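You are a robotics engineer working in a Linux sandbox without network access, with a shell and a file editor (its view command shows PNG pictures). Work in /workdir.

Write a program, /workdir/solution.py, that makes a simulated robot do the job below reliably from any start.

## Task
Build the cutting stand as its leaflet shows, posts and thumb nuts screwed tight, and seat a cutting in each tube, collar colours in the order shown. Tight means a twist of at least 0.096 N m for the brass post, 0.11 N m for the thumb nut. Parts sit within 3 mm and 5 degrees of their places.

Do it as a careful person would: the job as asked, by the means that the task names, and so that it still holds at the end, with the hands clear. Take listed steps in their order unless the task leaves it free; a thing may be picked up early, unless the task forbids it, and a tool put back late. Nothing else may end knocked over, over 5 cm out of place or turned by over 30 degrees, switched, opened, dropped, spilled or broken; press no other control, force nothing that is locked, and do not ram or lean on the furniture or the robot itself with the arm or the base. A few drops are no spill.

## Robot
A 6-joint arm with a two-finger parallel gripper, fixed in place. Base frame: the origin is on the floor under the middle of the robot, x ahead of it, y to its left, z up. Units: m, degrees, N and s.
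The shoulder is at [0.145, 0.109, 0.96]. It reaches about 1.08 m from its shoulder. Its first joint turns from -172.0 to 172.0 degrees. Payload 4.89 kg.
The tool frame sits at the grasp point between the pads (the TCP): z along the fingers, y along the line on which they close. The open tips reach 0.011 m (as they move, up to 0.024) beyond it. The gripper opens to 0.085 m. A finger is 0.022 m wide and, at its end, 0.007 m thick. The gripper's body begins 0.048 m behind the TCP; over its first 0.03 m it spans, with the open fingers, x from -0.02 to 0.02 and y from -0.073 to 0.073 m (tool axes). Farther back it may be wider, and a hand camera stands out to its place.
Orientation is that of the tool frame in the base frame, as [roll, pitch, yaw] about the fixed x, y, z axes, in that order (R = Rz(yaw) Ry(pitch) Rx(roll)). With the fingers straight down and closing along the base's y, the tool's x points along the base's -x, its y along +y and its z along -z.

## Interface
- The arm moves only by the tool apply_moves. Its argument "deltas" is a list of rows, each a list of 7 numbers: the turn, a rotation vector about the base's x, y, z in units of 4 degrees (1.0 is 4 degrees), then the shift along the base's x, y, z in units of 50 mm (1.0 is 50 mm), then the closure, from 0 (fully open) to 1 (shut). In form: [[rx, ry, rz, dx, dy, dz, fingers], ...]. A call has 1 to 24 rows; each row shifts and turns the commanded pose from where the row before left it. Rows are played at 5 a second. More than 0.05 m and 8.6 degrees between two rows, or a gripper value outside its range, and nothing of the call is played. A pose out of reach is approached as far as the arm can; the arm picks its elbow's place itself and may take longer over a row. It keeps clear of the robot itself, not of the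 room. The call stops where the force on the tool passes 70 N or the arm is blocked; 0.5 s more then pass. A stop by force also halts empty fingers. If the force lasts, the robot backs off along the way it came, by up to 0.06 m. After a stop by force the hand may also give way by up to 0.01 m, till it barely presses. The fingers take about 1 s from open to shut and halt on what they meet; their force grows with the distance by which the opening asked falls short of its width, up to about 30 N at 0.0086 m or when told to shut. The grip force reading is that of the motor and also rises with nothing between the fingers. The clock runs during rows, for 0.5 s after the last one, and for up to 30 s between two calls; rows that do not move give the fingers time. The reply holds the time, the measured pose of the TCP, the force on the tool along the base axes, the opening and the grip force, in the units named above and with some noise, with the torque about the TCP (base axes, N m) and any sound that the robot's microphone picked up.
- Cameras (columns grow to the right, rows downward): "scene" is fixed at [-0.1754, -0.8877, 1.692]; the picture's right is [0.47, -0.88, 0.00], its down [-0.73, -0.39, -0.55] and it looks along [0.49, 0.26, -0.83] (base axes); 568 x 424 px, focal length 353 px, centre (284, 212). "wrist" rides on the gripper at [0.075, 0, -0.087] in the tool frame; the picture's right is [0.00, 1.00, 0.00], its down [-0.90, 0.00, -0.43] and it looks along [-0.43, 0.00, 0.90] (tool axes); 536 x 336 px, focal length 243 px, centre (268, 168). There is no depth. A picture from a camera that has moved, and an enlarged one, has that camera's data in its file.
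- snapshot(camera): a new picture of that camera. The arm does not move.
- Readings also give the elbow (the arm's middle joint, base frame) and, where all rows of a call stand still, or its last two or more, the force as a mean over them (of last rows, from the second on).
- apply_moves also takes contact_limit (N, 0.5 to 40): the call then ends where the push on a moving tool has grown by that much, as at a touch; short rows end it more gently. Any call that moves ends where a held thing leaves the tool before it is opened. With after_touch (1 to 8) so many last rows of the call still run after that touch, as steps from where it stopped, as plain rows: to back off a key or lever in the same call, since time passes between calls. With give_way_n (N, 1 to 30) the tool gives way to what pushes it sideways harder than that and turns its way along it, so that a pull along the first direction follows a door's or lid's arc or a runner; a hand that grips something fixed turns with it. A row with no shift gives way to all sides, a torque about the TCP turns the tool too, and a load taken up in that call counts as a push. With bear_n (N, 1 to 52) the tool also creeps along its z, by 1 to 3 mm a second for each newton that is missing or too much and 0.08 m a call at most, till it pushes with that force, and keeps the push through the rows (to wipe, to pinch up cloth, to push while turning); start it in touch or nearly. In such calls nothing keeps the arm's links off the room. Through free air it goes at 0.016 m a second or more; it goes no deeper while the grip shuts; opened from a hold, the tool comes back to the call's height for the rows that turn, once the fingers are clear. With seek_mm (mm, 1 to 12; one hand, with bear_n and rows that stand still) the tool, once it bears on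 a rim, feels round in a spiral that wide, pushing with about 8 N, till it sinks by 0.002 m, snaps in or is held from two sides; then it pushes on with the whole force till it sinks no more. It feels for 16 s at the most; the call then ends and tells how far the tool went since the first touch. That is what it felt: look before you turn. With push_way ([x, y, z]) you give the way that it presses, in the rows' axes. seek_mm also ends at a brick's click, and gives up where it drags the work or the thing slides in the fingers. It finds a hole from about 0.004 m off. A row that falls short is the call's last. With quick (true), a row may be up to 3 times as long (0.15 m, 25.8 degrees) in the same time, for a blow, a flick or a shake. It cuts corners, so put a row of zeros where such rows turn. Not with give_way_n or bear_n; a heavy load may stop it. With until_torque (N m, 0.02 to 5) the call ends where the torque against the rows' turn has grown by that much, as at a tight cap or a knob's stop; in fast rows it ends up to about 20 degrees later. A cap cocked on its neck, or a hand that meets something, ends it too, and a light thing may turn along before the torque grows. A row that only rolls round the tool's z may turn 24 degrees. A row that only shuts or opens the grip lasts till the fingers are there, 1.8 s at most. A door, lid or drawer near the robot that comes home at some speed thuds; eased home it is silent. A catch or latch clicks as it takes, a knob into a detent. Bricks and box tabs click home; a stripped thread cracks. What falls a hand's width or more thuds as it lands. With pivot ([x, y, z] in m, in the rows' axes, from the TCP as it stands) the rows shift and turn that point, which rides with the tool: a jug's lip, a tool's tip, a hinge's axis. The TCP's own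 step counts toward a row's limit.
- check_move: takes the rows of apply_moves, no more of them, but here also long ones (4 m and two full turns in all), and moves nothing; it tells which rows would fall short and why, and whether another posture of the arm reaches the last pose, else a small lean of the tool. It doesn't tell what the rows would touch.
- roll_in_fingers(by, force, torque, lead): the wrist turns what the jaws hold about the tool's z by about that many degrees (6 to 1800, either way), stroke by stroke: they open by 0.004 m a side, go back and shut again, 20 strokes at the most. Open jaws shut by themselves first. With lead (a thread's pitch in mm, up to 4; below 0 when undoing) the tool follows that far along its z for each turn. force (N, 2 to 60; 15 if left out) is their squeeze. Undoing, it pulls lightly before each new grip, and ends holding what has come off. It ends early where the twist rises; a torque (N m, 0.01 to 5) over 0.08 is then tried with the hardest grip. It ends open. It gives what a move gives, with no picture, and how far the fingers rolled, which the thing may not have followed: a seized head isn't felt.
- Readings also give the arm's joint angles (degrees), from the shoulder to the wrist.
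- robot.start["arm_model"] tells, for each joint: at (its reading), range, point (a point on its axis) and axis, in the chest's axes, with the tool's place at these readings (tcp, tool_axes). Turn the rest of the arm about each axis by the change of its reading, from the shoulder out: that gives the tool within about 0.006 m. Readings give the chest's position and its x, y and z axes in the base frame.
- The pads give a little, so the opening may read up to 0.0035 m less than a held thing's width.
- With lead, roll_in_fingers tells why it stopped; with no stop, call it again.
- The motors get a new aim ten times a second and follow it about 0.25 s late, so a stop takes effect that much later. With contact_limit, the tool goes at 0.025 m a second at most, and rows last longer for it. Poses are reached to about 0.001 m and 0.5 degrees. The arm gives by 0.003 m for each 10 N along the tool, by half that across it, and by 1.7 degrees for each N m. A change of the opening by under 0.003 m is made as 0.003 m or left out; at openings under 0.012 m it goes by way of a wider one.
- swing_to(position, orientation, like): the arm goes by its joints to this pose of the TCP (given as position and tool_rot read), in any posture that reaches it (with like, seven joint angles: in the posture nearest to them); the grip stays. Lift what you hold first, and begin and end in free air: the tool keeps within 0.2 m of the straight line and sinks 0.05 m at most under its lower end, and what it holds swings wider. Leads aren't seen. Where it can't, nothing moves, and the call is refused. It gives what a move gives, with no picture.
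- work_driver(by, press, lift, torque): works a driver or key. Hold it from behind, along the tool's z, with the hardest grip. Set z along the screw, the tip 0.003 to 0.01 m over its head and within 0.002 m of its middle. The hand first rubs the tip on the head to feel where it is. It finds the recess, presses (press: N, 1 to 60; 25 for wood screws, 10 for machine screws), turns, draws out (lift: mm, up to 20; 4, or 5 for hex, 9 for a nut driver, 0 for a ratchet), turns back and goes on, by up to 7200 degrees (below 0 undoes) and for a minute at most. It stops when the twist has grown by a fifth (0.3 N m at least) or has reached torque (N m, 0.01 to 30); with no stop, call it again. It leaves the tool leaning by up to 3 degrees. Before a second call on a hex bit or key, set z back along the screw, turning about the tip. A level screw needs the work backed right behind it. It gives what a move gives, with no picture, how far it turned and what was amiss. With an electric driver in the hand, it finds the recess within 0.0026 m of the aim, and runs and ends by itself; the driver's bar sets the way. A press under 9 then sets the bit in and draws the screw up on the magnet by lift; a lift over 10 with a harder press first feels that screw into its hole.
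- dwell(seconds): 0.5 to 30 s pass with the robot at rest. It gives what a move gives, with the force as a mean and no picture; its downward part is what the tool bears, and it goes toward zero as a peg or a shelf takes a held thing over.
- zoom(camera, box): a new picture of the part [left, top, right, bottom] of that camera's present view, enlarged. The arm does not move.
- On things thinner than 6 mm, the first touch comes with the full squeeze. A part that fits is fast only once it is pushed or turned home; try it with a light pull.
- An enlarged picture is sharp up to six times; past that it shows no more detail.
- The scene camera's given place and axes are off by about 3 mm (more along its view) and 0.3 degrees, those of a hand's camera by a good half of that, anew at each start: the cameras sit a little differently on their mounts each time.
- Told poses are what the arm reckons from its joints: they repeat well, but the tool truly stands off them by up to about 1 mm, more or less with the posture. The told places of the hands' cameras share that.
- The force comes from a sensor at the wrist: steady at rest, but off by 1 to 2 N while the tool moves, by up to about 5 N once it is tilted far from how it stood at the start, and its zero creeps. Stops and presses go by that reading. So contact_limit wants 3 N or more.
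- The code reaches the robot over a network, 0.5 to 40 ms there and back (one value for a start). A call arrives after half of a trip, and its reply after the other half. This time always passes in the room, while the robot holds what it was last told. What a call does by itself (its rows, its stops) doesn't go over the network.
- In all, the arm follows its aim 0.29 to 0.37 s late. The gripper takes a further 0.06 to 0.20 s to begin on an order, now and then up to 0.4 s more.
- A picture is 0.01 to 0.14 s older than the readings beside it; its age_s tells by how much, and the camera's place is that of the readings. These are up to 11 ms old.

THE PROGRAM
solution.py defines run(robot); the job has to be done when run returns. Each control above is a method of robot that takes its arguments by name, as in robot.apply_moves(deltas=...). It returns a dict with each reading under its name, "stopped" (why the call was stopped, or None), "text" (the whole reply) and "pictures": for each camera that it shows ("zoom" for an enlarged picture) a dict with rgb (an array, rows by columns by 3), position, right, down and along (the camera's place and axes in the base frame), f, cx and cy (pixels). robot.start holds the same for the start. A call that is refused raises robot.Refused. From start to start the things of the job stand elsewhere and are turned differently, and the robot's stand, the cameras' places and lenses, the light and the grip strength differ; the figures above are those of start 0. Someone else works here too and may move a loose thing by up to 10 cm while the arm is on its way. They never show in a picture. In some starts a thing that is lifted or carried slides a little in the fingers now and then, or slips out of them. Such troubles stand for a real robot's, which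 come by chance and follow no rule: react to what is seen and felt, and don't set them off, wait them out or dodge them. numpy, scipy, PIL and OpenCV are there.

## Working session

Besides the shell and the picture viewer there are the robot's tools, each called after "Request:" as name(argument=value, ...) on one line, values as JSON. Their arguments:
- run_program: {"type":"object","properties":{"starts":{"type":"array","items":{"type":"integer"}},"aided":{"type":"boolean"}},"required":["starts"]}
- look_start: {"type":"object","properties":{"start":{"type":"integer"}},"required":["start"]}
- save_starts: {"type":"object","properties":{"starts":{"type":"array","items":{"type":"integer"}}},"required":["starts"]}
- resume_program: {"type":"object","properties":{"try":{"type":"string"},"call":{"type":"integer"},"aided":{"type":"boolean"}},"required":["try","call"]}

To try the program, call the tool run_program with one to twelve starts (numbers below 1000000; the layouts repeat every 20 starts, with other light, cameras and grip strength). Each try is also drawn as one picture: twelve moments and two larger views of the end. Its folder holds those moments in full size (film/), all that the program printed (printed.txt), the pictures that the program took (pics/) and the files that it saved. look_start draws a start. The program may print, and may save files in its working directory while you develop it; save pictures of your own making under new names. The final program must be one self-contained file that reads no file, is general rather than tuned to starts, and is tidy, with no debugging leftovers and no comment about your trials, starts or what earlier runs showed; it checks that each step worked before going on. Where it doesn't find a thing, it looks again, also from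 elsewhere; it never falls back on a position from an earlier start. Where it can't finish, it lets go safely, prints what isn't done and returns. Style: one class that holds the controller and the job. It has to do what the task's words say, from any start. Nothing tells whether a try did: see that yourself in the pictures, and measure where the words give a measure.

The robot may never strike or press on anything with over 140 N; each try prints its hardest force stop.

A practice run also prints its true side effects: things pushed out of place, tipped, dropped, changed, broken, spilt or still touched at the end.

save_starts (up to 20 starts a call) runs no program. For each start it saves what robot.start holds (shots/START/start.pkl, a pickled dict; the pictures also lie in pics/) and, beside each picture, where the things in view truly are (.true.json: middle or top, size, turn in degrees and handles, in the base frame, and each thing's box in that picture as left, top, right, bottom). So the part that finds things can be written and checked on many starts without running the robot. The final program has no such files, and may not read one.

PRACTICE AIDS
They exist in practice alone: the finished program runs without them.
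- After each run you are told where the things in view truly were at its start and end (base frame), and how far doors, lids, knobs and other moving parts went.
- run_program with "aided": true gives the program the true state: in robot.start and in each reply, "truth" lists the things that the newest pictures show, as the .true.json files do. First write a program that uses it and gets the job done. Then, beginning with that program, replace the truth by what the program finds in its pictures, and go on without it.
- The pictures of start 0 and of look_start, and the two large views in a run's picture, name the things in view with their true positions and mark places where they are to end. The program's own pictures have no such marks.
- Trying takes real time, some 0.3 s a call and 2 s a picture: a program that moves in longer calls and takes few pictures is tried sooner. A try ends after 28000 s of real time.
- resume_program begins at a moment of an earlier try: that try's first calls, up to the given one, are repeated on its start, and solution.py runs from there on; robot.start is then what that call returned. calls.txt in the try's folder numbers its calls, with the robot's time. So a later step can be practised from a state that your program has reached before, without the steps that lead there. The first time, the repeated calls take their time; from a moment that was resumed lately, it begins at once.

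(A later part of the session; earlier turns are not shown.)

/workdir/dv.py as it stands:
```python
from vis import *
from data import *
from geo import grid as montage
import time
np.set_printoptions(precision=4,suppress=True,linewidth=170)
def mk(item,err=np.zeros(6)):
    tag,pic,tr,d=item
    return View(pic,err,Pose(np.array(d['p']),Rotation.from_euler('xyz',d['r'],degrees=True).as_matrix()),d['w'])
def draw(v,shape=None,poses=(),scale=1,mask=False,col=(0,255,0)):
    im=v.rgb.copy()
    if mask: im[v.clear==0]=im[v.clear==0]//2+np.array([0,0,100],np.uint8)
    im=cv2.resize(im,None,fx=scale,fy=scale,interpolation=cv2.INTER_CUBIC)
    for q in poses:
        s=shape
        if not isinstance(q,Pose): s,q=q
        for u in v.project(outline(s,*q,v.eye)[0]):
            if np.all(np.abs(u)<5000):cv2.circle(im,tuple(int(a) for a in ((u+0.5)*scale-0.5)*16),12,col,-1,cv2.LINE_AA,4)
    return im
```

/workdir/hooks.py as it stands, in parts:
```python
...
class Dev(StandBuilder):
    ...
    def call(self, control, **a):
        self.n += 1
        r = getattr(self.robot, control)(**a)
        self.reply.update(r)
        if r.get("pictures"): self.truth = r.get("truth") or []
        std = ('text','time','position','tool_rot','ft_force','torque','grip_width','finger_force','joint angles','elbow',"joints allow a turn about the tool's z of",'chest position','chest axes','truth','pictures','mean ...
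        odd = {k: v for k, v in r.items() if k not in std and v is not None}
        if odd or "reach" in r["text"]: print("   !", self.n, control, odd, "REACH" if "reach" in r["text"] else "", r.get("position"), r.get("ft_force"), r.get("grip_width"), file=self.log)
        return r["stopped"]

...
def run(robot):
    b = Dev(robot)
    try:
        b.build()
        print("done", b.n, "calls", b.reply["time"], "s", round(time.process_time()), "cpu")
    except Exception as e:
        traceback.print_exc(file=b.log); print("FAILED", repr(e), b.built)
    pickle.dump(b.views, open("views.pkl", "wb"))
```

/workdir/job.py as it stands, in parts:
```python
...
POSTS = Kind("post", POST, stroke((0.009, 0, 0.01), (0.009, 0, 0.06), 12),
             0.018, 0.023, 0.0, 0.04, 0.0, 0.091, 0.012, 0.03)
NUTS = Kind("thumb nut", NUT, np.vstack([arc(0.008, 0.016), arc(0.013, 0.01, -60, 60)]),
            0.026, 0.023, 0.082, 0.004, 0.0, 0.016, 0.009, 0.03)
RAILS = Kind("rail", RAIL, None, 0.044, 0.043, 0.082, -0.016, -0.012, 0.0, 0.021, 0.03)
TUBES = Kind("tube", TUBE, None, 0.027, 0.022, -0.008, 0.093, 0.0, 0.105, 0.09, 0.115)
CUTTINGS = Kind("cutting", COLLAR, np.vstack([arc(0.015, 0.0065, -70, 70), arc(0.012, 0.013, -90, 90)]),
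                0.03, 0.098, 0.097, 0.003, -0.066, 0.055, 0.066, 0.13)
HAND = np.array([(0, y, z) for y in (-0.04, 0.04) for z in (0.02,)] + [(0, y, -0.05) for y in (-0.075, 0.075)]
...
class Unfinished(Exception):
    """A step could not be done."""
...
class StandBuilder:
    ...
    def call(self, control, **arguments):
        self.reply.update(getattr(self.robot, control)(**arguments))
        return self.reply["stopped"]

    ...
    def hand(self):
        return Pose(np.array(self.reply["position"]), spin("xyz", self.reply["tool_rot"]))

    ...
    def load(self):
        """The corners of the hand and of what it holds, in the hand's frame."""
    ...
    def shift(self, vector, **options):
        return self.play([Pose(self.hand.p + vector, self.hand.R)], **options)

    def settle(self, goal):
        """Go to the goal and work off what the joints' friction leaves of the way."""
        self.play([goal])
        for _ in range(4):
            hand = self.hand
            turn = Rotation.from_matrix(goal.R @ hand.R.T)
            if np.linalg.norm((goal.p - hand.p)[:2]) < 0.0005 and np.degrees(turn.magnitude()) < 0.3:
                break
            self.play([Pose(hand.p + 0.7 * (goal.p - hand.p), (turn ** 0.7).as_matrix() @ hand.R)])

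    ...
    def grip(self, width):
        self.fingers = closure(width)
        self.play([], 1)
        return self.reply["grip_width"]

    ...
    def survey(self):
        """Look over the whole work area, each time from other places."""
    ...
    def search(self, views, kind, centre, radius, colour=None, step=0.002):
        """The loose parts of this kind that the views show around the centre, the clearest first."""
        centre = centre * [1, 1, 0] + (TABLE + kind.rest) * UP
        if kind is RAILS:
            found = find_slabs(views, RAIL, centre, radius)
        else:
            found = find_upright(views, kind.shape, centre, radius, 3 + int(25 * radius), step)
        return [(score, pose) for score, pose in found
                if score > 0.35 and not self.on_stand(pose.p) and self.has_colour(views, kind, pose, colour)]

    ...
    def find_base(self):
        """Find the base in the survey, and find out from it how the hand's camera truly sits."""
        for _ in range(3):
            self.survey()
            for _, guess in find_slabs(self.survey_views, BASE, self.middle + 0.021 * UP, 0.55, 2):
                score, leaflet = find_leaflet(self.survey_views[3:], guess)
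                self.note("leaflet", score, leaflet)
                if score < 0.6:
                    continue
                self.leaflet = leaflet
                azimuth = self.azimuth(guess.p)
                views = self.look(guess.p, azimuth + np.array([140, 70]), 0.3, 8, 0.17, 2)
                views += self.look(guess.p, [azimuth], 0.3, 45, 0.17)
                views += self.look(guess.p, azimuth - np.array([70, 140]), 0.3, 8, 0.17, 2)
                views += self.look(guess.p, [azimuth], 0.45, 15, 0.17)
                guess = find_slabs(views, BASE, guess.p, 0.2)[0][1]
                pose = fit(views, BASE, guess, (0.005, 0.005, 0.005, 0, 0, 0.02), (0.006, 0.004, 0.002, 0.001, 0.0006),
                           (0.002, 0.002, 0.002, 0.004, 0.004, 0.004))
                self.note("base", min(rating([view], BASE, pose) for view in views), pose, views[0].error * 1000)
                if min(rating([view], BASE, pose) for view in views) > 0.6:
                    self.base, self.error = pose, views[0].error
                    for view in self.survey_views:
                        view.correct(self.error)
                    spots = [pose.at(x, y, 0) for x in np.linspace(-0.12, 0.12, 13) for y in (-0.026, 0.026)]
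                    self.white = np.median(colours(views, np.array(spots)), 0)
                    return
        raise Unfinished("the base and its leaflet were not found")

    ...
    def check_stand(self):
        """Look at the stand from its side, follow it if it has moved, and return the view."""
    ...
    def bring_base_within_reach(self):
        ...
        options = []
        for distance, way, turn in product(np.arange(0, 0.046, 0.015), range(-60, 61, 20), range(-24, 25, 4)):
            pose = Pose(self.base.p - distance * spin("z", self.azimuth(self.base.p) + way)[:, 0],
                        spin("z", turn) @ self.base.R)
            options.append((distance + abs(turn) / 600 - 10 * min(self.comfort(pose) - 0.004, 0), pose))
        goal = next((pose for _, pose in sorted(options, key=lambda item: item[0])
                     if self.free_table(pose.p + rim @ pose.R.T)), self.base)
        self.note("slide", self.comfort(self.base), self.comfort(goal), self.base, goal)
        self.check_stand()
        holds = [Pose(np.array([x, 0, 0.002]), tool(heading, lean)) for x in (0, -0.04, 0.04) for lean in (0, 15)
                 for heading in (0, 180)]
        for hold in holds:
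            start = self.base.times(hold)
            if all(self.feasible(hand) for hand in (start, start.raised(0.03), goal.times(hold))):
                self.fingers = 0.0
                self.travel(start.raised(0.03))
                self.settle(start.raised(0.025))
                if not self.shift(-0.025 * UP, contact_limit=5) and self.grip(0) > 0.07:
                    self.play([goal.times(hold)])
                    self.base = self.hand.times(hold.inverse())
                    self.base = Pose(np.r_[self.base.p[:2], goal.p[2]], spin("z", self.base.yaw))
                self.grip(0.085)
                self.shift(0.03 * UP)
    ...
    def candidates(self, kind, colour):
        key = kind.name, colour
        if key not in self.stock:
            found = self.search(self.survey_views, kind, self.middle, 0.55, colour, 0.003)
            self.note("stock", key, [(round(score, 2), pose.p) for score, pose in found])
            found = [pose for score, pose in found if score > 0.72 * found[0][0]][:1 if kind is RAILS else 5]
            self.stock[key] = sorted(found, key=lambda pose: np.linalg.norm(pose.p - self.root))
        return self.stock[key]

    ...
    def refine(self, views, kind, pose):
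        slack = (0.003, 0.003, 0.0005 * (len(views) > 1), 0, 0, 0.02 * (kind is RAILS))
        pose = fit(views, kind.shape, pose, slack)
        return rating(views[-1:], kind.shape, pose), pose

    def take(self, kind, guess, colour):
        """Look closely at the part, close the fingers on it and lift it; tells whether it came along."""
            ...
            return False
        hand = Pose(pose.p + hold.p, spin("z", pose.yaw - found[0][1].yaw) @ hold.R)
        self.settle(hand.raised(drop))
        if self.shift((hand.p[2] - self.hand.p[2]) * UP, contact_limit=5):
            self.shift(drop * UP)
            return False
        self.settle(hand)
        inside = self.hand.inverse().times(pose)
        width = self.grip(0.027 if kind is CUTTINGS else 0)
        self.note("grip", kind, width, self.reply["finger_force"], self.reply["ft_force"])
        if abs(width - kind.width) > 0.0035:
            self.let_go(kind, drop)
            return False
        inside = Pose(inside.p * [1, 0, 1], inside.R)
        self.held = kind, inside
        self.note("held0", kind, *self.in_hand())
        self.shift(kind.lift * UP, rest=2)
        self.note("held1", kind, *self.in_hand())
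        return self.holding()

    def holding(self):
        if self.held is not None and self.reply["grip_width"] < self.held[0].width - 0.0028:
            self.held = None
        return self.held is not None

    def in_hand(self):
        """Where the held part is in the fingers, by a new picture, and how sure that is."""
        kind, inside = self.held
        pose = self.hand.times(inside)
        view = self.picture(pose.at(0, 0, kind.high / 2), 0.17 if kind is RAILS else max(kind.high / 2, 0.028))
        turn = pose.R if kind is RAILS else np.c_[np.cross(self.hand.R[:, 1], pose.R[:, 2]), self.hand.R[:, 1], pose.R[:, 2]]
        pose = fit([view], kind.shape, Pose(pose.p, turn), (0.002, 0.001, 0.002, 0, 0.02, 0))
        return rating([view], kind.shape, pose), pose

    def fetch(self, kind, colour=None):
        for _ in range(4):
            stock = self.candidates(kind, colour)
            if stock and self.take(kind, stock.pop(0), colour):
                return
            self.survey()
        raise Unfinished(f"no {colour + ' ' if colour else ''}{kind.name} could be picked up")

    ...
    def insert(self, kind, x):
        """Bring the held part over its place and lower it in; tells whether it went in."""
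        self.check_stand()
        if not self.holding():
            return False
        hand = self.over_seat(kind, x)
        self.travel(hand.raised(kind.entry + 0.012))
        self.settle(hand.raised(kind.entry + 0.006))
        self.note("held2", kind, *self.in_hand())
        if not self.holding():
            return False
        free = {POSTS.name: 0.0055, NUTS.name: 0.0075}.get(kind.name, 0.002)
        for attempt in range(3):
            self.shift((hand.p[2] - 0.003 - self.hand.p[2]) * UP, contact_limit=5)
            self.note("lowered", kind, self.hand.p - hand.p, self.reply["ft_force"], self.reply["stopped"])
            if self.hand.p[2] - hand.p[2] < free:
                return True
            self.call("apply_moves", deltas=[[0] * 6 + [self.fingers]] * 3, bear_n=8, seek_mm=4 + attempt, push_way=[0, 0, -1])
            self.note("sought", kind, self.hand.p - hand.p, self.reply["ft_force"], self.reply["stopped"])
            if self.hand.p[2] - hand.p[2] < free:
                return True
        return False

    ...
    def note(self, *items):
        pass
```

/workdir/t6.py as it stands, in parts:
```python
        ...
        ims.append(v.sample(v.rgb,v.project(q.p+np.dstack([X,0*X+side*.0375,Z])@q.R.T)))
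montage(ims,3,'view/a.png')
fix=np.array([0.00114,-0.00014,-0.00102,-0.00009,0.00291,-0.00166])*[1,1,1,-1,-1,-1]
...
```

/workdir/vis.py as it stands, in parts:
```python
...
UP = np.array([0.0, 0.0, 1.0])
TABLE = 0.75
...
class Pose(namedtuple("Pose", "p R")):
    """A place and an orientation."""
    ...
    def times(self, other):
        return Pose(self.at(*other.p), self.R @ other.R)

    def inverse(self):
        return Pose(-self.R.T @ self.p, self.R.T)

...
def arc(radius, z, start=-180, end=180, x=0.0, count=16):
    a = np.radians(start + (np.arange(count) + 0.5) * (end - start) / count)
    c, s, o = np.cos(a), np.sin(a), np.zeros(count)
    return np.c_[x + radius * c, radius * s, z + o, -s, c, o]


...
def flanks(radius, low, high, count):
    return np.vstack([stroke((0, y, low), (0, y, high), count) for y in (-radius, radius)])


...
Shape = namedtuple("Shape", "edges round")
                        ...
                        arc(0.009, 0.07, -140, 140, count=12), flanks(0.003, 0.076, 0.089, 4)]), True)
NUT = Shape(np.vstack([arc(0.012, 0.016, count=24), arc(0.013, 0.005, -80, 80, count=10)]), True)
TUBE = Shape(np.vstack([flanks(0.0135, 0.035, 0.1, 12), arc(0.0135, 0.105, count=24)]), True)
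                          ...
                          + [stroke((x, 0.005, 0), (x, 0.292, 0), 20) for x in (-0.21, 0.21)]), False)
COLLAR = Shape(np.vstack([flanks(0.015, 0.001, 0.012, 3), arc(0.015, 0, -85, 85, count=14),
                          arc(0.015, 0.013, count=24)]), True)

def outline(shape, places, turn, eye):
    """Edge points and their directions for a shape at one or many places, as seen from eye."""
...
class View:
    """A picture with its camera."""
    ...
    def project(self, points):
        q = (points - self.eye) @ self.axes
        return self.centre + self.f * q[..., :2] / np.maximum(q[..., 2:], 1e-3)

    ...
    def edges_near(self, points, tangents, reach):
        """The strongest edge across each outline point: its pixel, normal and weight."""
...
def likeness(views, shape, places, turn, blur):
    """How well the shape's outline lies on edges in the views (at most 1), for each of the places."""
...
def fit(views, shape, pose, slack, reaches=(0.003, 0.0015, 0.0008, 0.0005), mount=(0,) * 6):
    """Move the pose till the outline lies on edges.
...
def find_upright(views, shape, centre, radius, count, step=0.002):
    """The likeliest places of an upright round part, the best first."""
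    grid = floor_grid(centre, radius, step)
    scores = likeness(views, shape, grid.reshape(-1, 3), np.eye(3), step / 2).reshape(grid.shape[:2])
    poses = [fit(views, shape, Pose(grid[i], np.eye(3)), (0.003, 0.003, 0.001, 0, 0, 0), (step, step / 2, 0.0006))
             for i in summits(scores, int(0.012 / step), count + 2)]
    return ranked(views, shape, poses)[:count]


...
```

```bash
cd /workdir
cat >> dv.py <<'EOF'
def runviews(d):
    out={}
    for e in pickle.load(open(f'runs/{d}/views.pkl','rb')):
        v=View(e['pic'],e['error'],Pose(*e['hand']),e['w']);v.truth=e['truth'];v.hand=Pose(*e['hand']);v.w=e['w'];out[e['n']]=v
    return out
EOF
cat > t7.py <<'EOF'
from dv import *
V=runviews('011_start36')
def dims(ns,mk,p0,d0,sig):
    vs=[V[n] for n in ns];x=np.r_[p0,d0];x0=x.copy();sig=np.r_[.003,.003,.0001,sig]
    for reach in (.002,.001,.0006,.0004):
        F=[v.edges_near(*outline(mk(*x[3:]),x[:3],np.eye(3),v.eye),reach) for v in vs]
        def res(y):
            y2=x0+y*sig
            return np.concatenate([((v.project(outline(mk(*y2[3:]),y2[:3],np.eye(3),v.eye)[0])-q)*n).sum(1)*w for v,(q,n,w) in zip(vs,F)]+[np.r_[y[:2]*.1,y[2]*30,y[3:]*.1]])
        x=x0+least_squares(res,(x-x0)/sig,loss='soft_l1',f_scale=.5).x*sig
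    print(ns,x.round(5));return [draw(v,mk(*x[3:]),[Pose(x[:3],np.eye(3))]) for v in vs]
nut=lambda r,r2,h2:Shape(np.vstack([arc(r,.016,count=32),arc(r2,h2,-70,70,count=12)]),True)
col=lambda r,r2,h:Shape(np.vstack([flanks(r,.002,.011,3),arc(r,0,-80,80,count=20),arc(r2,h,count=32)]),True)
ims=dims((121,123,132),nut,[.1194,-.6526,.7727],[.012,.013,.005],[.001]*3)
dims((153,155,168),nut,[.1831,-.7166,.7727],[.012,.013,.005],[.001]*3)
ims+=dims((358,360),col,[.6785,-.3021,.8477],[.0147,.0147,.013],[.001]*3)
ims+=dims((382,384),col,[.547,-.1704,.8477],[.0147,.0147,.013],[.001]*3)
ims+=dims((404,406),col,[.7222,-.3465,.8477],[.0147,.0147,.013],[.001]*3)
ims+=[V[n].rgb for n in (369,393,421)]
montage(ims,3,'view/a.png')
EOF
python3 t7.py
```

```text
(121, 123, 132) [ 0.1196 -0.6528  0.7727  0.012   0.0125  0.0055]
(153, 155, 168) [ 0.1834 -0.7165  0.7727  0.012   0.0128  0.0062]
(358, 360) [ 0.6807 -0.2999  0.8477  0.0152  0.0156  0.0016]
(382, 384) [ 0.5465 -0.1711  0.8477  0.015   0.0148  0.0116]
(404, 406) [ 0.7219 -0.3468  0.8477  0.0151  0.0149  0.0116]
```

View /workdir/view/a.png

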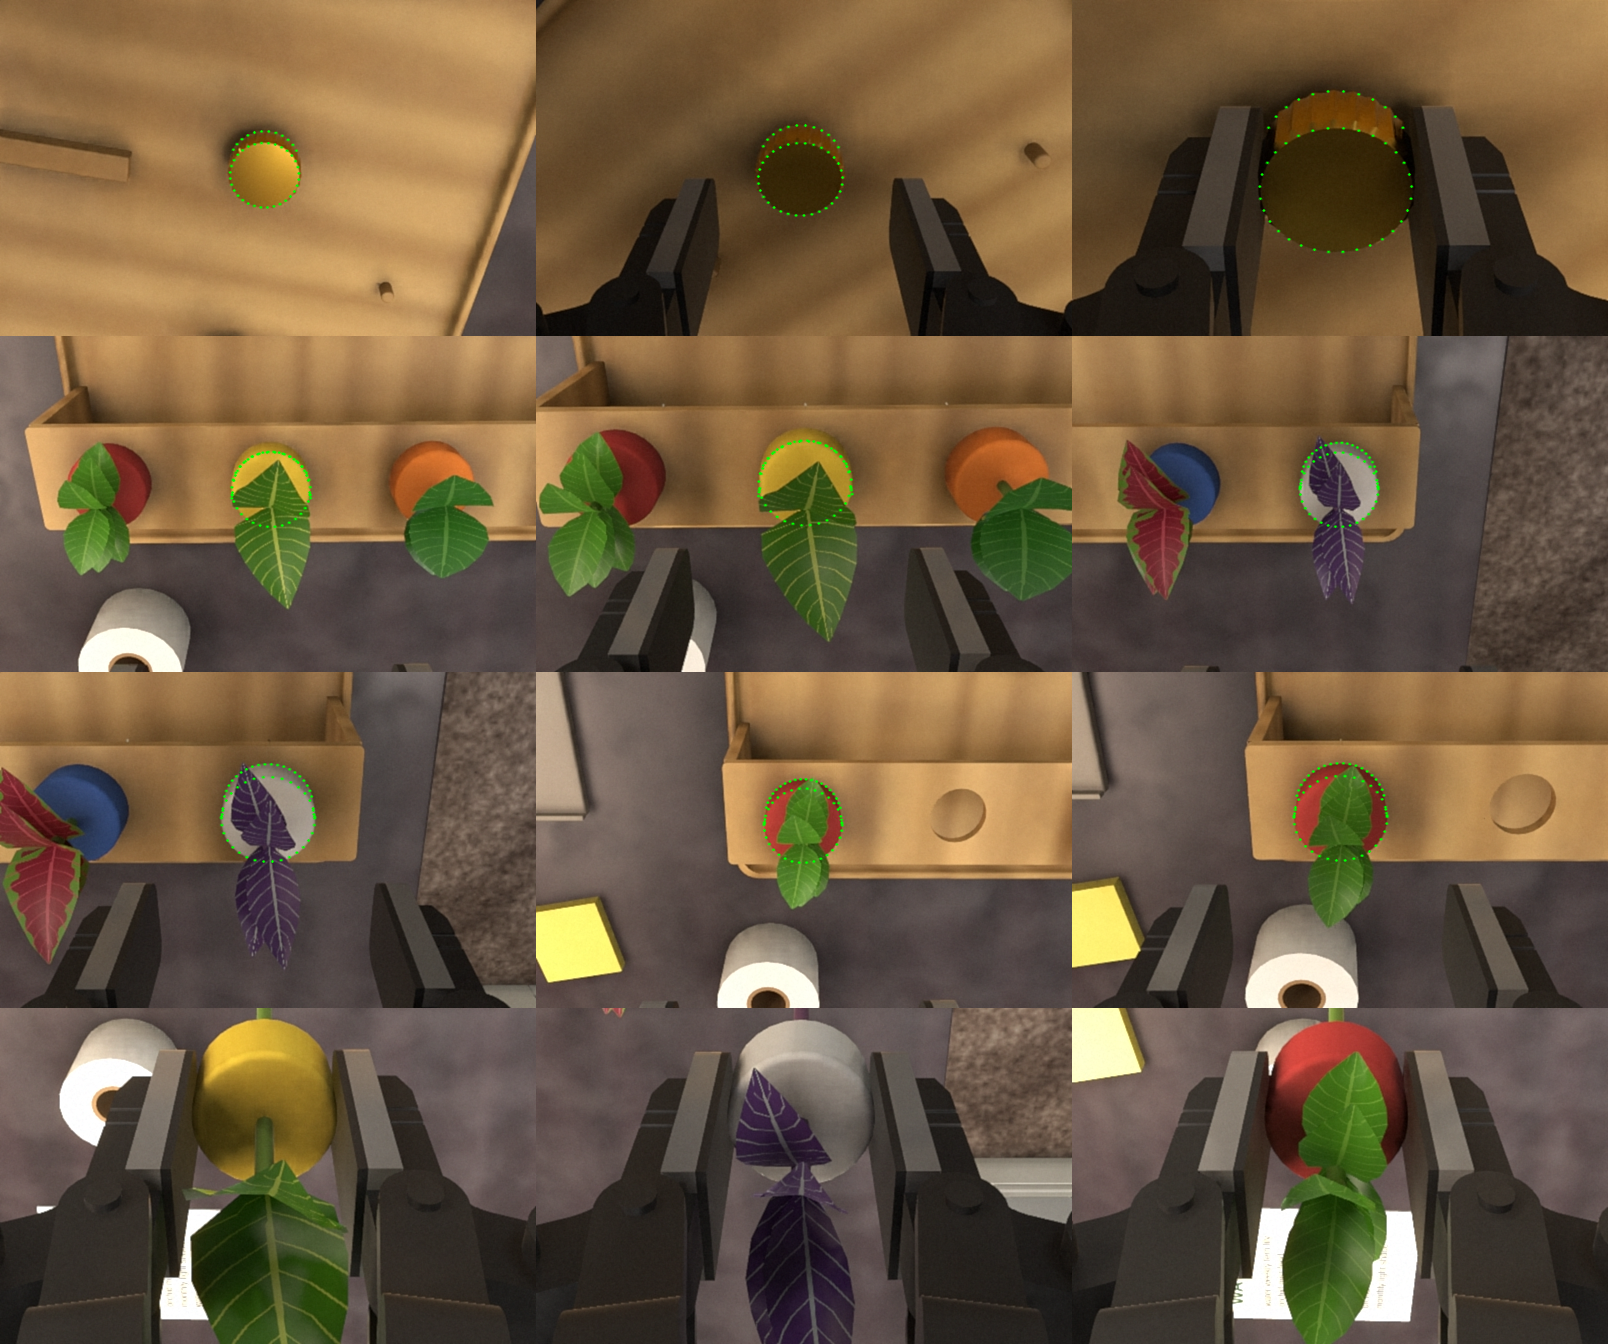

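```bash
cd /workdir && python3 - <<'EOF'
s=open('vis.py').read()
s=s.replace("arc(0.013, 0.005, -80, 80, count=10)","arc(0.0127, 0.0058, -70, 70, count=10)")
s=s.replace("flanks(0.015, 0.001, 0.012, 3)","flanks(0.015, 0.001, 0.011, 3)").replace("arc(0.015, 0.013, count=24)","arc(0.0148, 0.012, count=24)")
s=s.replace("(0.003, 0.003, 0.001, 0, 0, 0), (step","(0.003, 0.003, 0, 0, 0, 0), (step")
open('vis.py','w').write(s)
s=open('job.py').read()
s=s.replace("0.018, 0.023, 0.0, 0.04,","0.018, 0.002, 0.0, 0.04,").replace("0.026, 0.023, 0.082","0.026, 0.002, 0.082").replace("0.044, 0.043, 0.082","0.044, 0.022, 0.082").replace("0.027, 0.022, -0.008","0.027, 0.002, -0.008").replace("0.03, 0.098, 0.097","0.03, 0.077, 0.097")
s=s.replace("centre * [1, 1, 0] + (TABLE + kind.rest) * UP","np.r_[centre[:2], self.base.p[2] + kind.rest]")
s=s.replace("slack = (0.003, 0.003, 0.0005 * (len(views) > 1), 0, 0,","slack = (0.003, 0.003, 0, 0, 0,")
s=s.replace("self.grip(0.027 if kind is CUTTINGS else 0)","self.grip(0.024 if kind is CUTTINGS else 0)").replace("if abs(width - kind.width) > 0.0035:","if not -0.007 * (kind is CUTTINGS) - 0.003 < width - kind.width < 0.003:")
s=s.replace('''        if self.held is not None and self.reply["grip_width"] < self.held[0].width - 0.0028:
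            self.held = None
''','''        if self.held is not None and self.reply["grip_width"] < 0.003:
            raise Unfinished("lost")
''')
s=s.replace('''        pose = fit([view], kind.shape, Pose(pose.p, turn), (0.002, 0.001, 0.002, 0, 0.02, 0))
''','''        places = pose.p - np.arange(-0.004, 0.04, 0.0007)[:, None] * UP
        place = places[likeness([view], kind.shape, places, turn, 0.0005).argmax()]
        pose = fit([view], kind.shape, Pose(place, turn), (0.0002, 0.0005, 0.002, 0, 0.01, 0))
''')
s=s.replace('''        self.note("held1", kind, *self.in_hand())
''','''        score, pose = self.in_hand()
        self.note("held1", kind, score, pose)
        self.slid(score, pose)
''').replace('''        self.check_stand()
        if not self.holding():
            return False
''','''        self.check_stand()
        score, pose = self.in_hand()
        self.note("held2", kind, score, pose)
        self.slid(score, pose)
        if not self.holding():
            return False
''').replace('''        self.note("held2", kind, *self.in_hand())
''','''        self.note("held3", kind, *self.in_hand())
''')
s=s.replace('''    def fetch(self''','''    def slid(self, score, pose):
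        kind, inside = self.held
        nominal = self.hand.times(inside)
        if score > 0.4 and nominal.p[2] - pose.p[2] > 0.003:
            self.held = kind, self.hand.inverse().times(Pose(np.r_[nominal.p[:2], pose.p[2]], nominal.R))

    def fetch(self''')
s=s.replace('''        for _ in range(4):
            stock = self.candidates(kind, colour)
            if stock and self.take(kind, stock.pop(0), colour):
                return
            self.survey()
''','''        for _ in range(3):
            stock = self.candidates(kind, colour)
            while stock:
                if self.take(kind, stock.pop(0), colour):
                    return
            self.survey()
''')
s=s.replace("if score > 0.72 * found[0][0]][:1 if kind is RAILS else 5]","if score > 0.6 * found[0][0]][:1 if kind is RAILS or colour else 7]")
s=s.replace('''            self.call("apply_moves", deltas=[[0] * 6 + [self.fingers]] * 3, bear_n=8''','''            if self.hand.p[2] - hand.p[2] < kind.entry - 0.004:
                self.shift((hand.p[2] - 0.005 - self.hand.p[2]) * UP, contact_limit=10)
                self.note("pushed", kind, self.hand.p - hand.p, self.reply["ft_force"])
                if self.hand.p[2] - hand.p[2] < free:
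                    return True
            self.call("apply_moves", deltas=[[0] * 6 + [self.fingers]] * 3, bear_n=8''')
s=s.replace(', self.reply["ft_force"], self.reply["stopped"])',', self.reply["ft_force"])')
s=s.replace("< 0.0005 and np.degrees(turn.magnitude()) < 0.3","< 0.0006 and np.degrees(turn.magnitude()) < 0.4").replace("for _ in range(4):\n            hand = self.hand","for _ in range(3):\n            hand = self.hand")
open('job.py','w').write(s)
s=open('hooks.py').read()
s=s.replace('''        odd = {k: v for k, v in r.items() if k not in std and v is not None}
''','''        odd = {k: str(v)[:60] for k, v in r.items() if k not in std and v and not k.startswith("stopped in") and k not in ("fingers rolled", "strokes") and "as was asked" not in str(v)}
''')
s=s.replace('''print("FAILED", repr(e), b.built)''','''print("FAILED", repr(e), len(b.built), b.n)
        robot.dwell(seconds=5); b.call("snapshot", camera="scene"); print("TRUTH", [(t["name"], t["centre"], t["tilt"]) for t in b.truth if t["tilt"] > 3], file=b.log)''')
open('hooks.py','w').write(s)
EOF
cat vis.py job.py hooks.py > solution.py && python3 -c "import solution"
```

```text
(no output)
```

Request:
run_program(starts=[41,42,43,44,45,47,48,59], aided=true)

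```text
start 41: the program ran to its end; ended at 1148 s after 418 calls; force stops 0; side effects: cs pilea is still touched; picture: runs/012_start41/film.png
truly, at the start (base frame, m): stand base middle [0.32, -0.685, 0.767], turned -64.0 degrees; tube rail middle [0.088, -0.873, 0.788], turned -45.0 degrees; glass tube middle [0.425, -0.343, 0.826], turned -134.0 degrees; pothos cutting middle [0.636, -0.391, 0.844], turned -44.0 degrees; glass tube middle [0.47, -0.386, 0.826], turned -134.0 degrees; inch plant cutting middle [0.502, -0.262, 0.843], turned -44.0 degrees; glass tube middle [0.514, -0.429, 0.826], turned -134.0 degrees; mint cutting middle [0.681, -0.434, 0.839], turned -44.0 degrees; glass tube middle [0.559, -0.471, 0.826], turned -134.0 degrees; coleus cutting middle [0.546, -0.305, 0.842], turned -44.0 degrees; glass tube middle [0.604, -0.514, 0.826], turned -134.0 degrees; pilea cutting middle [0.593, -0.347, 0.84], turned -44.0 degrees; brass post middle [0.156, -0.75, 0.819], turned -135.0 degrees; brass post middle [0.219, -0.813, 0.819], turned -135.0 degrees; thumb nut middle [0.083, -0.758, 0.782], turned -135.0 degrees; thumb nut middle [0.147, -0.822, 0.782], turned -135.0 degrees
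truly, at the end (base frame, m): stand base middle [0.319, -0.685, 0.767], turned -64.0 degrees; tube rail middle [0.318, -0.684, 0.848], turned -65.0 degrees; glass tube middle [0.276, -0.594, 0.817], turned -155.0 degrees; pothos cutting middle [0.276, -0.594, 0.864], turned -67.0 degrees; glass tube middle [0.297, -0.639, 0.816], turned -155.0 degrees; inch plant cutting middle [0.298, -0.639, 0.863], turned -66.0 degrees; glass tube middle [0.318, -0.685, 0.816], turned -155.0 degrees; mint cutting middle [0.319, -0.684, 0.859], turned -65.0 degrees; glass tube middle [0.34, -0.73, 0.816], turned -155.0 degrees; coleus cutting middle [0.34, -0.729, 0.862], turned -64.0 degrees; glass tube middle [0.361, -0.775, 0.816], turned -155.0 degrees; pilea cutting middle [0.299, -0.692, 1.088], turned -65.0 degrees; brass post middle [0.258, -0.557, 0.818], turned 153.0 degrees; brass post middle [0.379, -0.812, 0.818], turned 149.0 degrees; thumb nut middle [0.258, -0.557, 0.862], turned 134.0 degrees; thumb nut middle [0.379, -0.812, 0.862], turned 133.0 degrees
FAILED Unfinished('the stand is no longer to be seen') 14 416

start 42: the program ran to its end; ended at 1148 s after 437 calls; force stops 0; side effects: none; picture: runs/012_start42/film.png
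truly, at the start (base frame, m): stand base middle [0.374, -0.739, 0.767], turned -123.0 degrees; tube rail middle [0.053, -0.909, 0.788], turned -45.0 degrees; glass tube middle [0.373, -0.39, 0.826], turned -132.0 degrees; pothos cutting middle [0.586, -0.432, 0.844], turned -42.0 degrees; glass tube middle [0.419, -0.431, 0.826], turned -132.0 degrees; inch plant cutting middle [0.447, -0.307, 0.843], turned -42.0 degrees; glass tube middle [0.465, -0.473, 0.826], turned -132.0 degrees; mint cutting middle [0.632, -0.473, 0.839], turned -42.0 degrees; glass tube middle [0.512, -0.514, 0.826], turned -132.0 degrees; coleus cutting middle [0.493, -0.349, 0.842], turned -42.0 degrees; glass tube middle [0.558, -0.556, 0.826], turned -132.0 degrees; pilea cutting middle [0.541, -0.389, 0.84], turned -42.0 degrees; brass post middle [0.12, -0.785, 0.819], turned -135.0 degrees; brass post middle [0.184, -0.849, 0.819], turned -135.0 degrees; thumb nut middle [0.048, -0.793, 0.782], turned -135.0 degrees; thumb nut middle [0.112, -0.857, 0.782], turned -135.0 degrees
truly, at the end (base frame, m): stand base middle [0.371, -0.725, 0.767], turned -120.0 degrees; tube rail middle [0.372, -0.725, 0.848], turned -120.0 degrees; glass tube middle [0.423, -0.639, 0.816], turned 159.0 degrees; pothos cutting middle [0.424, -0.639, 0.864], turned -120.0 degrees; glass tube middle [0.397, -0.682, 0.816], turned 158.0 degrees; inch plant cutting middle [0.399, -0.682, 0.863], turned -121.0 degrees; glass tube middle [0.371, -0.725, 0.816], turned 151.0 degrees; mint cutting middle [0.632, -0.473, 0.839], turned -42.0 degrees; glass tube middle [0.346, -0.768, 0.817], turned 162.0 degrees; coleus cutting middle [0.347, -0.769, 0.862], turned -132.0 degrees; glass tube middle [0.321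, -0.811, 0.816], turned 155.0 degrees; pilea cutting middle [0.324, -0.812, 0.86], turned -120.0 degrees; brass post middle [0.442, -0.604, 0.818], turned -80.0 degrees; brass post middle [0.299, -0.847, 0.818], turned -84.0 degrees; thumb nut middle [0.299, -0.847, 0.862], turned 76.0 degrees; thumb nut middle [0.442, -0.604, 0.862], turned -86.0 degrees
FAILED Unfinished('the stand is no longer to be seen') 15 435

start 43: the program ran to its end; ended at 1176 s after 446 calls; force stops 0; side effects: none; picture: runs/012_start43/film.png
truly, at the start (base frame, m): stand base middle [0.332, -0.605, 0.767], turned 102.0 degrees; tube rail middle [0.018, -0.873, 0.788], turned -45.0 degrees; glass tube middle [0.356, -0.335, 0.826], turned -132.0 degrees; pothos cutting middle [0.569, -0.377, 0.844], turned -42.0 degrees; glass tube middle [0.403, -0.376, 0.826], turned -132.0 degrees; inch plant cutting middle [0.431, -0.252, 0.843], turned -42.0 degrees; glass tube middle [0.449, -0.418, 0.826], turned -132.0 degrees; mint cutting middle [0.615, -0.418, 0.839], turned -42.0 degrees; glass tube middle [0.495, -0.459, 0.826], turned -132.0 degrees; coleus cutting middle [0.477, -0.294, 0.842], turned -42.0 degrees; glass tube middle [0.541, -0.501, 0.826], turned -132.0 degrees; pilea cutting middle [0.524, -0.334, 0.84], turned -42.0 degrees; brass post middle [0.085, -0.75, 0.819], turned -135.0 degrees; brass post middle [0.148, -0.813, 0.819], turned -135.0 degrees; thumb nut middle [0.013, -0.758, 0.782], turned -135.0 degrees; thumb nut middle [0.076, -0.822, 0.782], turned -135.0 degrees
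truly, at the end (base frame, m): stand base middle [0.332, -0.605, 0.767], turned 103.0 degrees; tube rail middle [0.333, -0.606, 0.848], turned -77.0 degrees; glass tube middle [0.355, -0.703, 0.816], turned -159.0 degrees; pothos cutting middle [0.354, -0.703, 0.864], turned 103.0 degrees; glass tube middle [0.344, -0.654, 0.817], turned -160.0 degrees; inch plant cutting middle [0.343, -0.654, 0.863], turned 103.0 degrees; glass tube middle [0.332, -0.606, 0.816], turned -161.0 degrees; mint cutting middle [0.331, -0.605, 0.859], turned 103.0 degrees; glass tube middle [0.321, -0.556, 0.817], turned -156.0 degrees; coleus cutting middle [0.321, -0.557, 0.862], turned 103.0 degrees; glass tube middle [0.31, -0.508, 0.816], turned -159.0 degrees; pilea cutting middle [0.307, -0.508, 0.86], turned 103.0 degrees; brass post middle [0.363, -0.742, 0.818], turned -35.0 degrees; brass post middle [0.301, -0.467, 0.818], turned 140.0 degrees; thumb nut middle [0.363, -0.742, 0.862], turned 152.0 degrees; thumb nut middle [0.301, -0.467, 0.862], turned 131.0 degrees
FAILED Unfinished('the stand is no longer to be seen') 15 444

start 44: the program ran to its end; ended at 1141 s after 447 calls; force stops 0; side effects: none; picture: runs/012_start44/film.png
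truly, at the start (base frame, m): stand base middle [0.418, -0.693, 0.767], turned -136.0 degrees; tube rail middle [0.124, -0.909, 0.788], turned -45.0 degrees; glass tube middle [0.468, -0.389, 0.826], turned -134.0 degrees; pothos cutting middle [0.679, -0.439, 0.844], turned -44.0 degrees; glass tube middle [0.513, -0.432, 0.826], turned -134.0 degrees; inch plant cutting middle [0.546, -0.309, 0.843], turned -44.0 degrees; glass tube middle [0.557, -0.475, 0.826], turned -134.0 degrees; mint cutting middle [0.723, -0.482, 0.839], turned -44.0 degrees; glass tube middle [0.602, -0.519, 0.826], turned -134.0 degrees; coleus cutting middle [0.59, -0.353, 0.842], turned -44.0 degrees; glass tube middle [0.646, -0.562, 0.826], turned -134.0 degrees; pilea cutting middle [0.636, -0.394, 0.84], turned -44.0 degrees; brass post middle [0.191, -0.785, 0.819], turned -135.0 degrees; brass post middle [0.255, -0.849, 0.819], turned -135.0 degrees; thumb nut middle [0.119, -0.793, 0.782], turned -135.0 degrees
truly, at the end (base frame, m): stand base middle [0.417, -0.695, 0.767], turned -136.0 degrees; tube rail middle [0.417, -0.696, 0.848], turned -136.0 degrees; glass tube middle [0.49, -0.627, 0.816], turned 133.0 degrees; pothos cutting middle [0.491, -0.627, 0.864], turned -137.0 degrees; glass tube middle [0.454, -0.661, 0.816], turned 134.0 degrees; inch plant cutting middle [0.546, -0.31, 0.843], turned -44.0 degrees; glass tube middle [0.418, -0.695, 0.816], turned 134.0 degrees; mint cutting middle [0.419, -0.696, 0.859], turned -142.0 degrees; glass tube middle [0.382, -0.73, 0.816], turned 133.0 degrees; coleus cutting middle [0.383, -0.731, 0.862], turned -137.0 degrees; glass tube middle [0.346, -0.764, 0.816], turned 134.0 degrees; pilea cutting middle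 [0.348, -0.767, 0.86], turned -138.0 degrees; brass post middle [0.519, -0.598, 0.818], turned -100.0 degrees; brass post middle [0.315, -0.792, 0.818], turned -104.0 degrees; thumb nut middle [0.519, -0.598, 0.862], turned -102.0 degrees; thumb nut middle [0.315, -0.792, 0.862], turned -108.0 degrees
FAILED Unfinished('the stand is no longer to be seen') 15 445

start 45: the program ran to its end; ended at 1123 s after 414 calls; force stops 0; side effects: none; picture: runs/012_start45/film.png
truly, at the start (base frame, m): stand base middle [0.258, -0.676, 0.767], turned -1.0 degrees; tube rail middle [-0.018, -0.909, 0.788], turned -45.0 degrees; glass tube middle [0.309, -0.373, 0.826], turned -132.0 degrees; pothos cutting middle [0.522, -0.415, 0.844], turned -42.0 degrees; glass tube middle [0.355, -0.415, 0.826], turned -132.0 degrees; inch plant cutting middle [0.384, -0.29, 0.843], turned -42.0 degrees; glass tube middle [0.401, -0.456, 0.826], turned -132.0 degrees; mint cutting middle [0.568, -0.457, 0.839], turned -42.0 degrees; glass tube middle [0.447, -0.498, 0.826], turned -132.0 degrees; coleus cutting middle [0.43, -0.332, 0.842], turned -42.0 degrees; glass tube middle [0.494, -0.539, 0.826], turned -132.0 degrees; pilea cutting middle [0.477, -0.372, 0.84], turned -42.0 degrees; brass post middle [0.049, -0.785, 0.819], turned -135.0 degrees; brass post middle [0.113, -0.849, 0.819], turned -135.0 degrees; thumb nut middle [-0.023, -0.793, 0.782], turned -135.0 degrees; thumb nut middle [0.041, -0.857, 0.782], turned -135.0 degrees
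truly, at the end (base frame, m): stand base middle [0.258, -0.676, 0.767], turned 0.0 degrees; tube rail middle [0.257, -0.676, 0.848], turned 0.0 degrees; glass tube middle [0.157, -0.675, 0.816], turned 101.0 degrees; pothos cutting middle [0.157, -0.676, 0.864], turned 177.0 degrees; glass tube middle [0.207, -0.675, 0.816], turned -54.0 degrees; inch plant cutting middle [0.207, -0.677, 0.863], turned 168.0 degrees; glass tube middle [0.258, -0.675, 0.816], turned -79.0 degrees; mint cutting middle [0.258, -0.676, 0.859], turned 180.0 degrees; glass tube middle [0.308, -0.676, 0.816], turned -79.0 degrees; coleus cutting middle [0.308, -0.677, 0.862], turned 180.0 degrees; glass tube middle [0.358, -0.676, 0.816], turned -80.0 degrees; pilea cutting middle [0.357, -0.673, 0.86], turned 6.0 degrees; brass post middle [0.117, -0.675, 0.818], turned -130.0 degrees; thumb nut middle [0.117, -0.675, 0.862], turned -130.0 degrees; thumb nut middle [0.399, -0.676, 0.862], turned -149.0 degrees; cutting stand leaflet middle [0.452, -0.862, 0.883], turned -135.0 degrees
FAILED Unfinished('the stand is no longer to be seen') 15 412

start 47: the program ran to its end; ended at 1118 s after 405 calls; force stops 0; side effects: cs coleus is still touched; picture: runs/012_start47/film.png
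truly, at the start (base frame, m): stand base middle [0.451, -0.645, 0.767], turned -139.0 degrees; tube rail middle [0.159, -0.873, 0.788], turned -45.0 degrees; glass tube middle [0.491, -0.359, 0.826], turned -128.0 degrees; pothos cutting middle [0.705, -0.387, 0.844], turned -38.0 degrees; glass tube middle [0.54, -0.397, 0.826], turned -128.0 degrees; inch plant cutting middle [0.56, -0.272, 0.843], turned -38.0 degrees; glass tube middle [0.588, -0.436, 0.826], turned -128.0 degrees; mint cutting middle [0.754, -0.425, 0.839], turned -38.0 degrees; glass tube middle [0.637, -0.474, 0.826], turned -128.0 degrees; coleus cutting middle [0.608, -0.31, 0.842], turned -38.0 degrees; glass tube middle [0.686, -0.512, 0.826], turned -128.0 degrees; pilea cutting middle [0.658, -0.347, 0.84], turned -38.0 degrees; brass post middle [0.226, -0.75, 0.819], turned -135.0 degrees; brass post middle [0.29, -0.813, 0.819], turned -135.0 degrees; thumb nut middle [0.154, -0.758, 0.782], turned -135.0 degrees; thumb nut middle [0.218, -0.822, 0.782], turned -135.0 degrees
truly, at the end (base frame, m): stand base middle [0.452, -0.644, 0.767], turned -139.0 degrees; tube rail middle [0.453, -0.643, 0.848], turned -140.0 degrees; glass tube middle [0.529, -0.579, 0.816], turned 131.0 degrees; pothos cutting middle [0.529, -0.579, 0.864], turned -140.0 degrees; glass tube middle [0.49, -0.611, 0.817], turned 133.0 degrees; inch plant cutting middle [0.492, -0.612, 0.863], turned -139.0 degrees; glass tube middle [0.453, -0.644, 0.816], turned 137.0 degrees; mint cutting middle [0.453, -0.645, 0.859], turned -141.0 degrees; glass tube middle [0.414, -0.676, 0.817], turned 132.0 degrees; coleus cutting middle [0.471, -0.66, 1.09], turned 40.0 degrees; glass tube middle [0.376,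 -0.709, 0.817], turned 133.0 degrees; pilea cutting middle [0.658, -0.347, 0.84], turned -38.0 degrees; brass post middle [0.345, -0.736, 0.818], turned -110.0 degrees; thumb nut middle [0.559, -0.552, 0.862], turned -109.0 degrees; thumb nut middle [0.345, -0.736, 0.862], turned -113.0 degrees; cutting stand leaflet middle [0.577, -0.858, 0.883], turned -133.0 degrees
truly, parts that move: photo printer print button slides from 0 (shut) to 2 (open) mm: -0 at the start, -0 to -0 on the way, -0 at the end
FAILED Unfinished('the stand is no longer to be seen') 13 403

start 48: the program ran to its end; ended at 1147 s after 426 calls; force stops 0; side effects: cs pilea is still touched; picture: runs/012_start48/film.png
truly, at the start (base frame, m): stand base middle [0.352, -0.699, 0.767], turned -171.0 degrees; tube rail middle [0.053, -0.909, 0.788], turned -45.0 degrees; glass tube middle [0.395, -0.363, 0.826], turned -136.0 degrees; pothos cutting middle [0.603, -0.42, 0.844], turned -46.0 degrees; glass tube middle [0.438, -0.407, 0.826], turned -136.0 degrees; inch plant cutting middle [0.475, -0.286, 0.843], turned -46.0 degrees; glass tube middle [0.48, -0.452, 0.826], turned -136.0 degrees; mint cutting middle [0.646, -0.465, 0.839], turned -46.0 degrees; glass tube middle [0.523, -0.497, 0.826], turned -136.0 degrees; coleus cutting middle [0.518, -0.331, 0.842], turned -46.0 degrees; glass tube middle [0.566, -0.542, 0.826], turned -136.0 degrees; pilea cutting middle [0.562, -0.374, 0.84], turned -46.0 degrees; brass post middle [0.12, -0.785, 0.819], turned -135.0 degrees; brass post middle [0.184, -0.849, 0.819], turned -135.0 degrees; thumb nut middle [0.048, -0.793, 0.782], turned -135.0 degrees; thumb nut middle [0.112, -0.857, 0.782], turned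 -135.0 degrees
truly, at the end (base frame, m): stand base middle [0.352, -0.699, 0.767], turned -170.0 degrees; tube rail middle [0.352, -0.699, 0.848], turned 10.0 degrees; glass tube middle [0.451, -0.683, 0.816], turned -78.0 degrees; pothos cutting middle [0.451, -0.683, 0.864], turned -170.0 degrees; glass tube middle [0.402, -0.69, 0.816], turned -79.0 degrees; inch plant cutting middle [0.401, -0.692, 0.863], turned -170.0 degrees; glass tube middle [0.352, -0.699, 0.816], turned -79.0 degrees; mint cutting middle [0.352, -0.699, 0.859], turned -170.0 degrees; glass tube middle [0.302, -0.707, 0.817], turned 101.0 degrees; coleus cutting middle [0.303, -0.708, 0.862], turned -171.0 degrees; glass tube middle [0.253, -0.716, 0.816], turned 100.0 degrees; pilea cutting middle [0.343, -0.68, 1.087], turned -158.0 degrees; brass post middle [0.213, -0.722, 0.818], turned -130.0 degrees; thumb nut middle [0.491, -0.676, 0.862], turned -127.0 degrees; thumb nut middle [0.213, -0.722, 0.862], turned -134.0 degrees; cutting stand leaflet middle [0.523, -0.862, 0.883], turned -135.0 degrees
FAILED Unfinished('the stand is no longer to be seen') 14 424

start 59: the program ran to its end; ended at 394 s after 119 calls; force stops 0; side effects: cs rail is still touched; picture: runs/012_start59/film.png
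truly, at the start (base frame, m): stand base middle [0.397, -0.805, 0.767], turned -119.0 degrees; tube rail middle [0.088, -1.015, 0.788], turned -45.0 degrees; glass tube middle [0.431, -0.459, 0.826], turned -135.0 degrees; pothos cutting middle [0.641, -0.512, 0.844], turned -45.0 degrees; glass tube middle [0.475, -0.503, 0.826], turned -135.0 degrees; inch plant cutting middle [0.509, -0.38, 0.843], turned -45.0 degrees; glass tube middle [0.519, -0.546, 0.826], turned -135.0 degrees; mint cutting middle [0.685, -0.555, 0.839], turned -45.0 degrees; glass tube middle [0.562, -0.59, 0.826], turned -135.0 degrees; coleus cutting middle [0.553, -0.424, 0.842], turned -45.0 degrees; glass tube middle [0.606, -0.634, 0.826], turned -135.0 degrees; pilea cutting middle [0.598, -0.466, 0.84], turned -45.0 degrees; brass post middle [0.156, -0.891, 0.819], turned -135.0 degrees; brass post middle [0.219, -0.955, 0.819], turned -135.0 degrees; thumb nut middle [0.083, -0.899, 0.782], turned -135.0 degrees; thumb nut middle [0.147, -0.963, 0.782], turned -135.0 degrees
truly, at the end (base frame, m): stand base middle [0.366, -0.772, 0.767], turned -133.0 degrees; tube rail middle [0.375, -0.795, 1.084], turned -68.0 degrees; glass tube middle [0.431, -0.459, 0.826], turned -135.0 degrees; pothos cutting middle [0.641, -0.512, 0.844], turned -45.0 degrees; glass tube middle [0.475, -0.503, 0.826], turned -135.0 degrees; inch plant cutting middle [0.509, -0.38, 0.843], turned -45.0 degrees; glass tube middle [0.519, -0.546, 0.826], turned -135.0 degrees; mint cutting middle [0.685, -0.555, 0.839], turned -45.0 degrees; glass tube middle [0.562, -0.59, 0.826], turned -135.0 degrees; coleus cutting middle [0.553, -0.424, 0.842], turned -45.0 degrees; glass tube middle [0.606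, -0.634, 0.826], turned -135.0 degrees; pilea cutting middle [0.598, -0.466, 0.84], turned -45.0 degrees; brass post middle [0.461, -0.669, 0.818], turned -95.0 degrees; brass post middle [0.27, -0.876, 0.818], turned -97.0 degrees; thumb nut middle [0.083, -0.899, 0.782], turned -135.0 degrees; thumb nut middle [0.147, -0.963, 0.782], turned -135.0 degrees
FAILED Unfinished('the stand is no longer to be seen') 2 117
```

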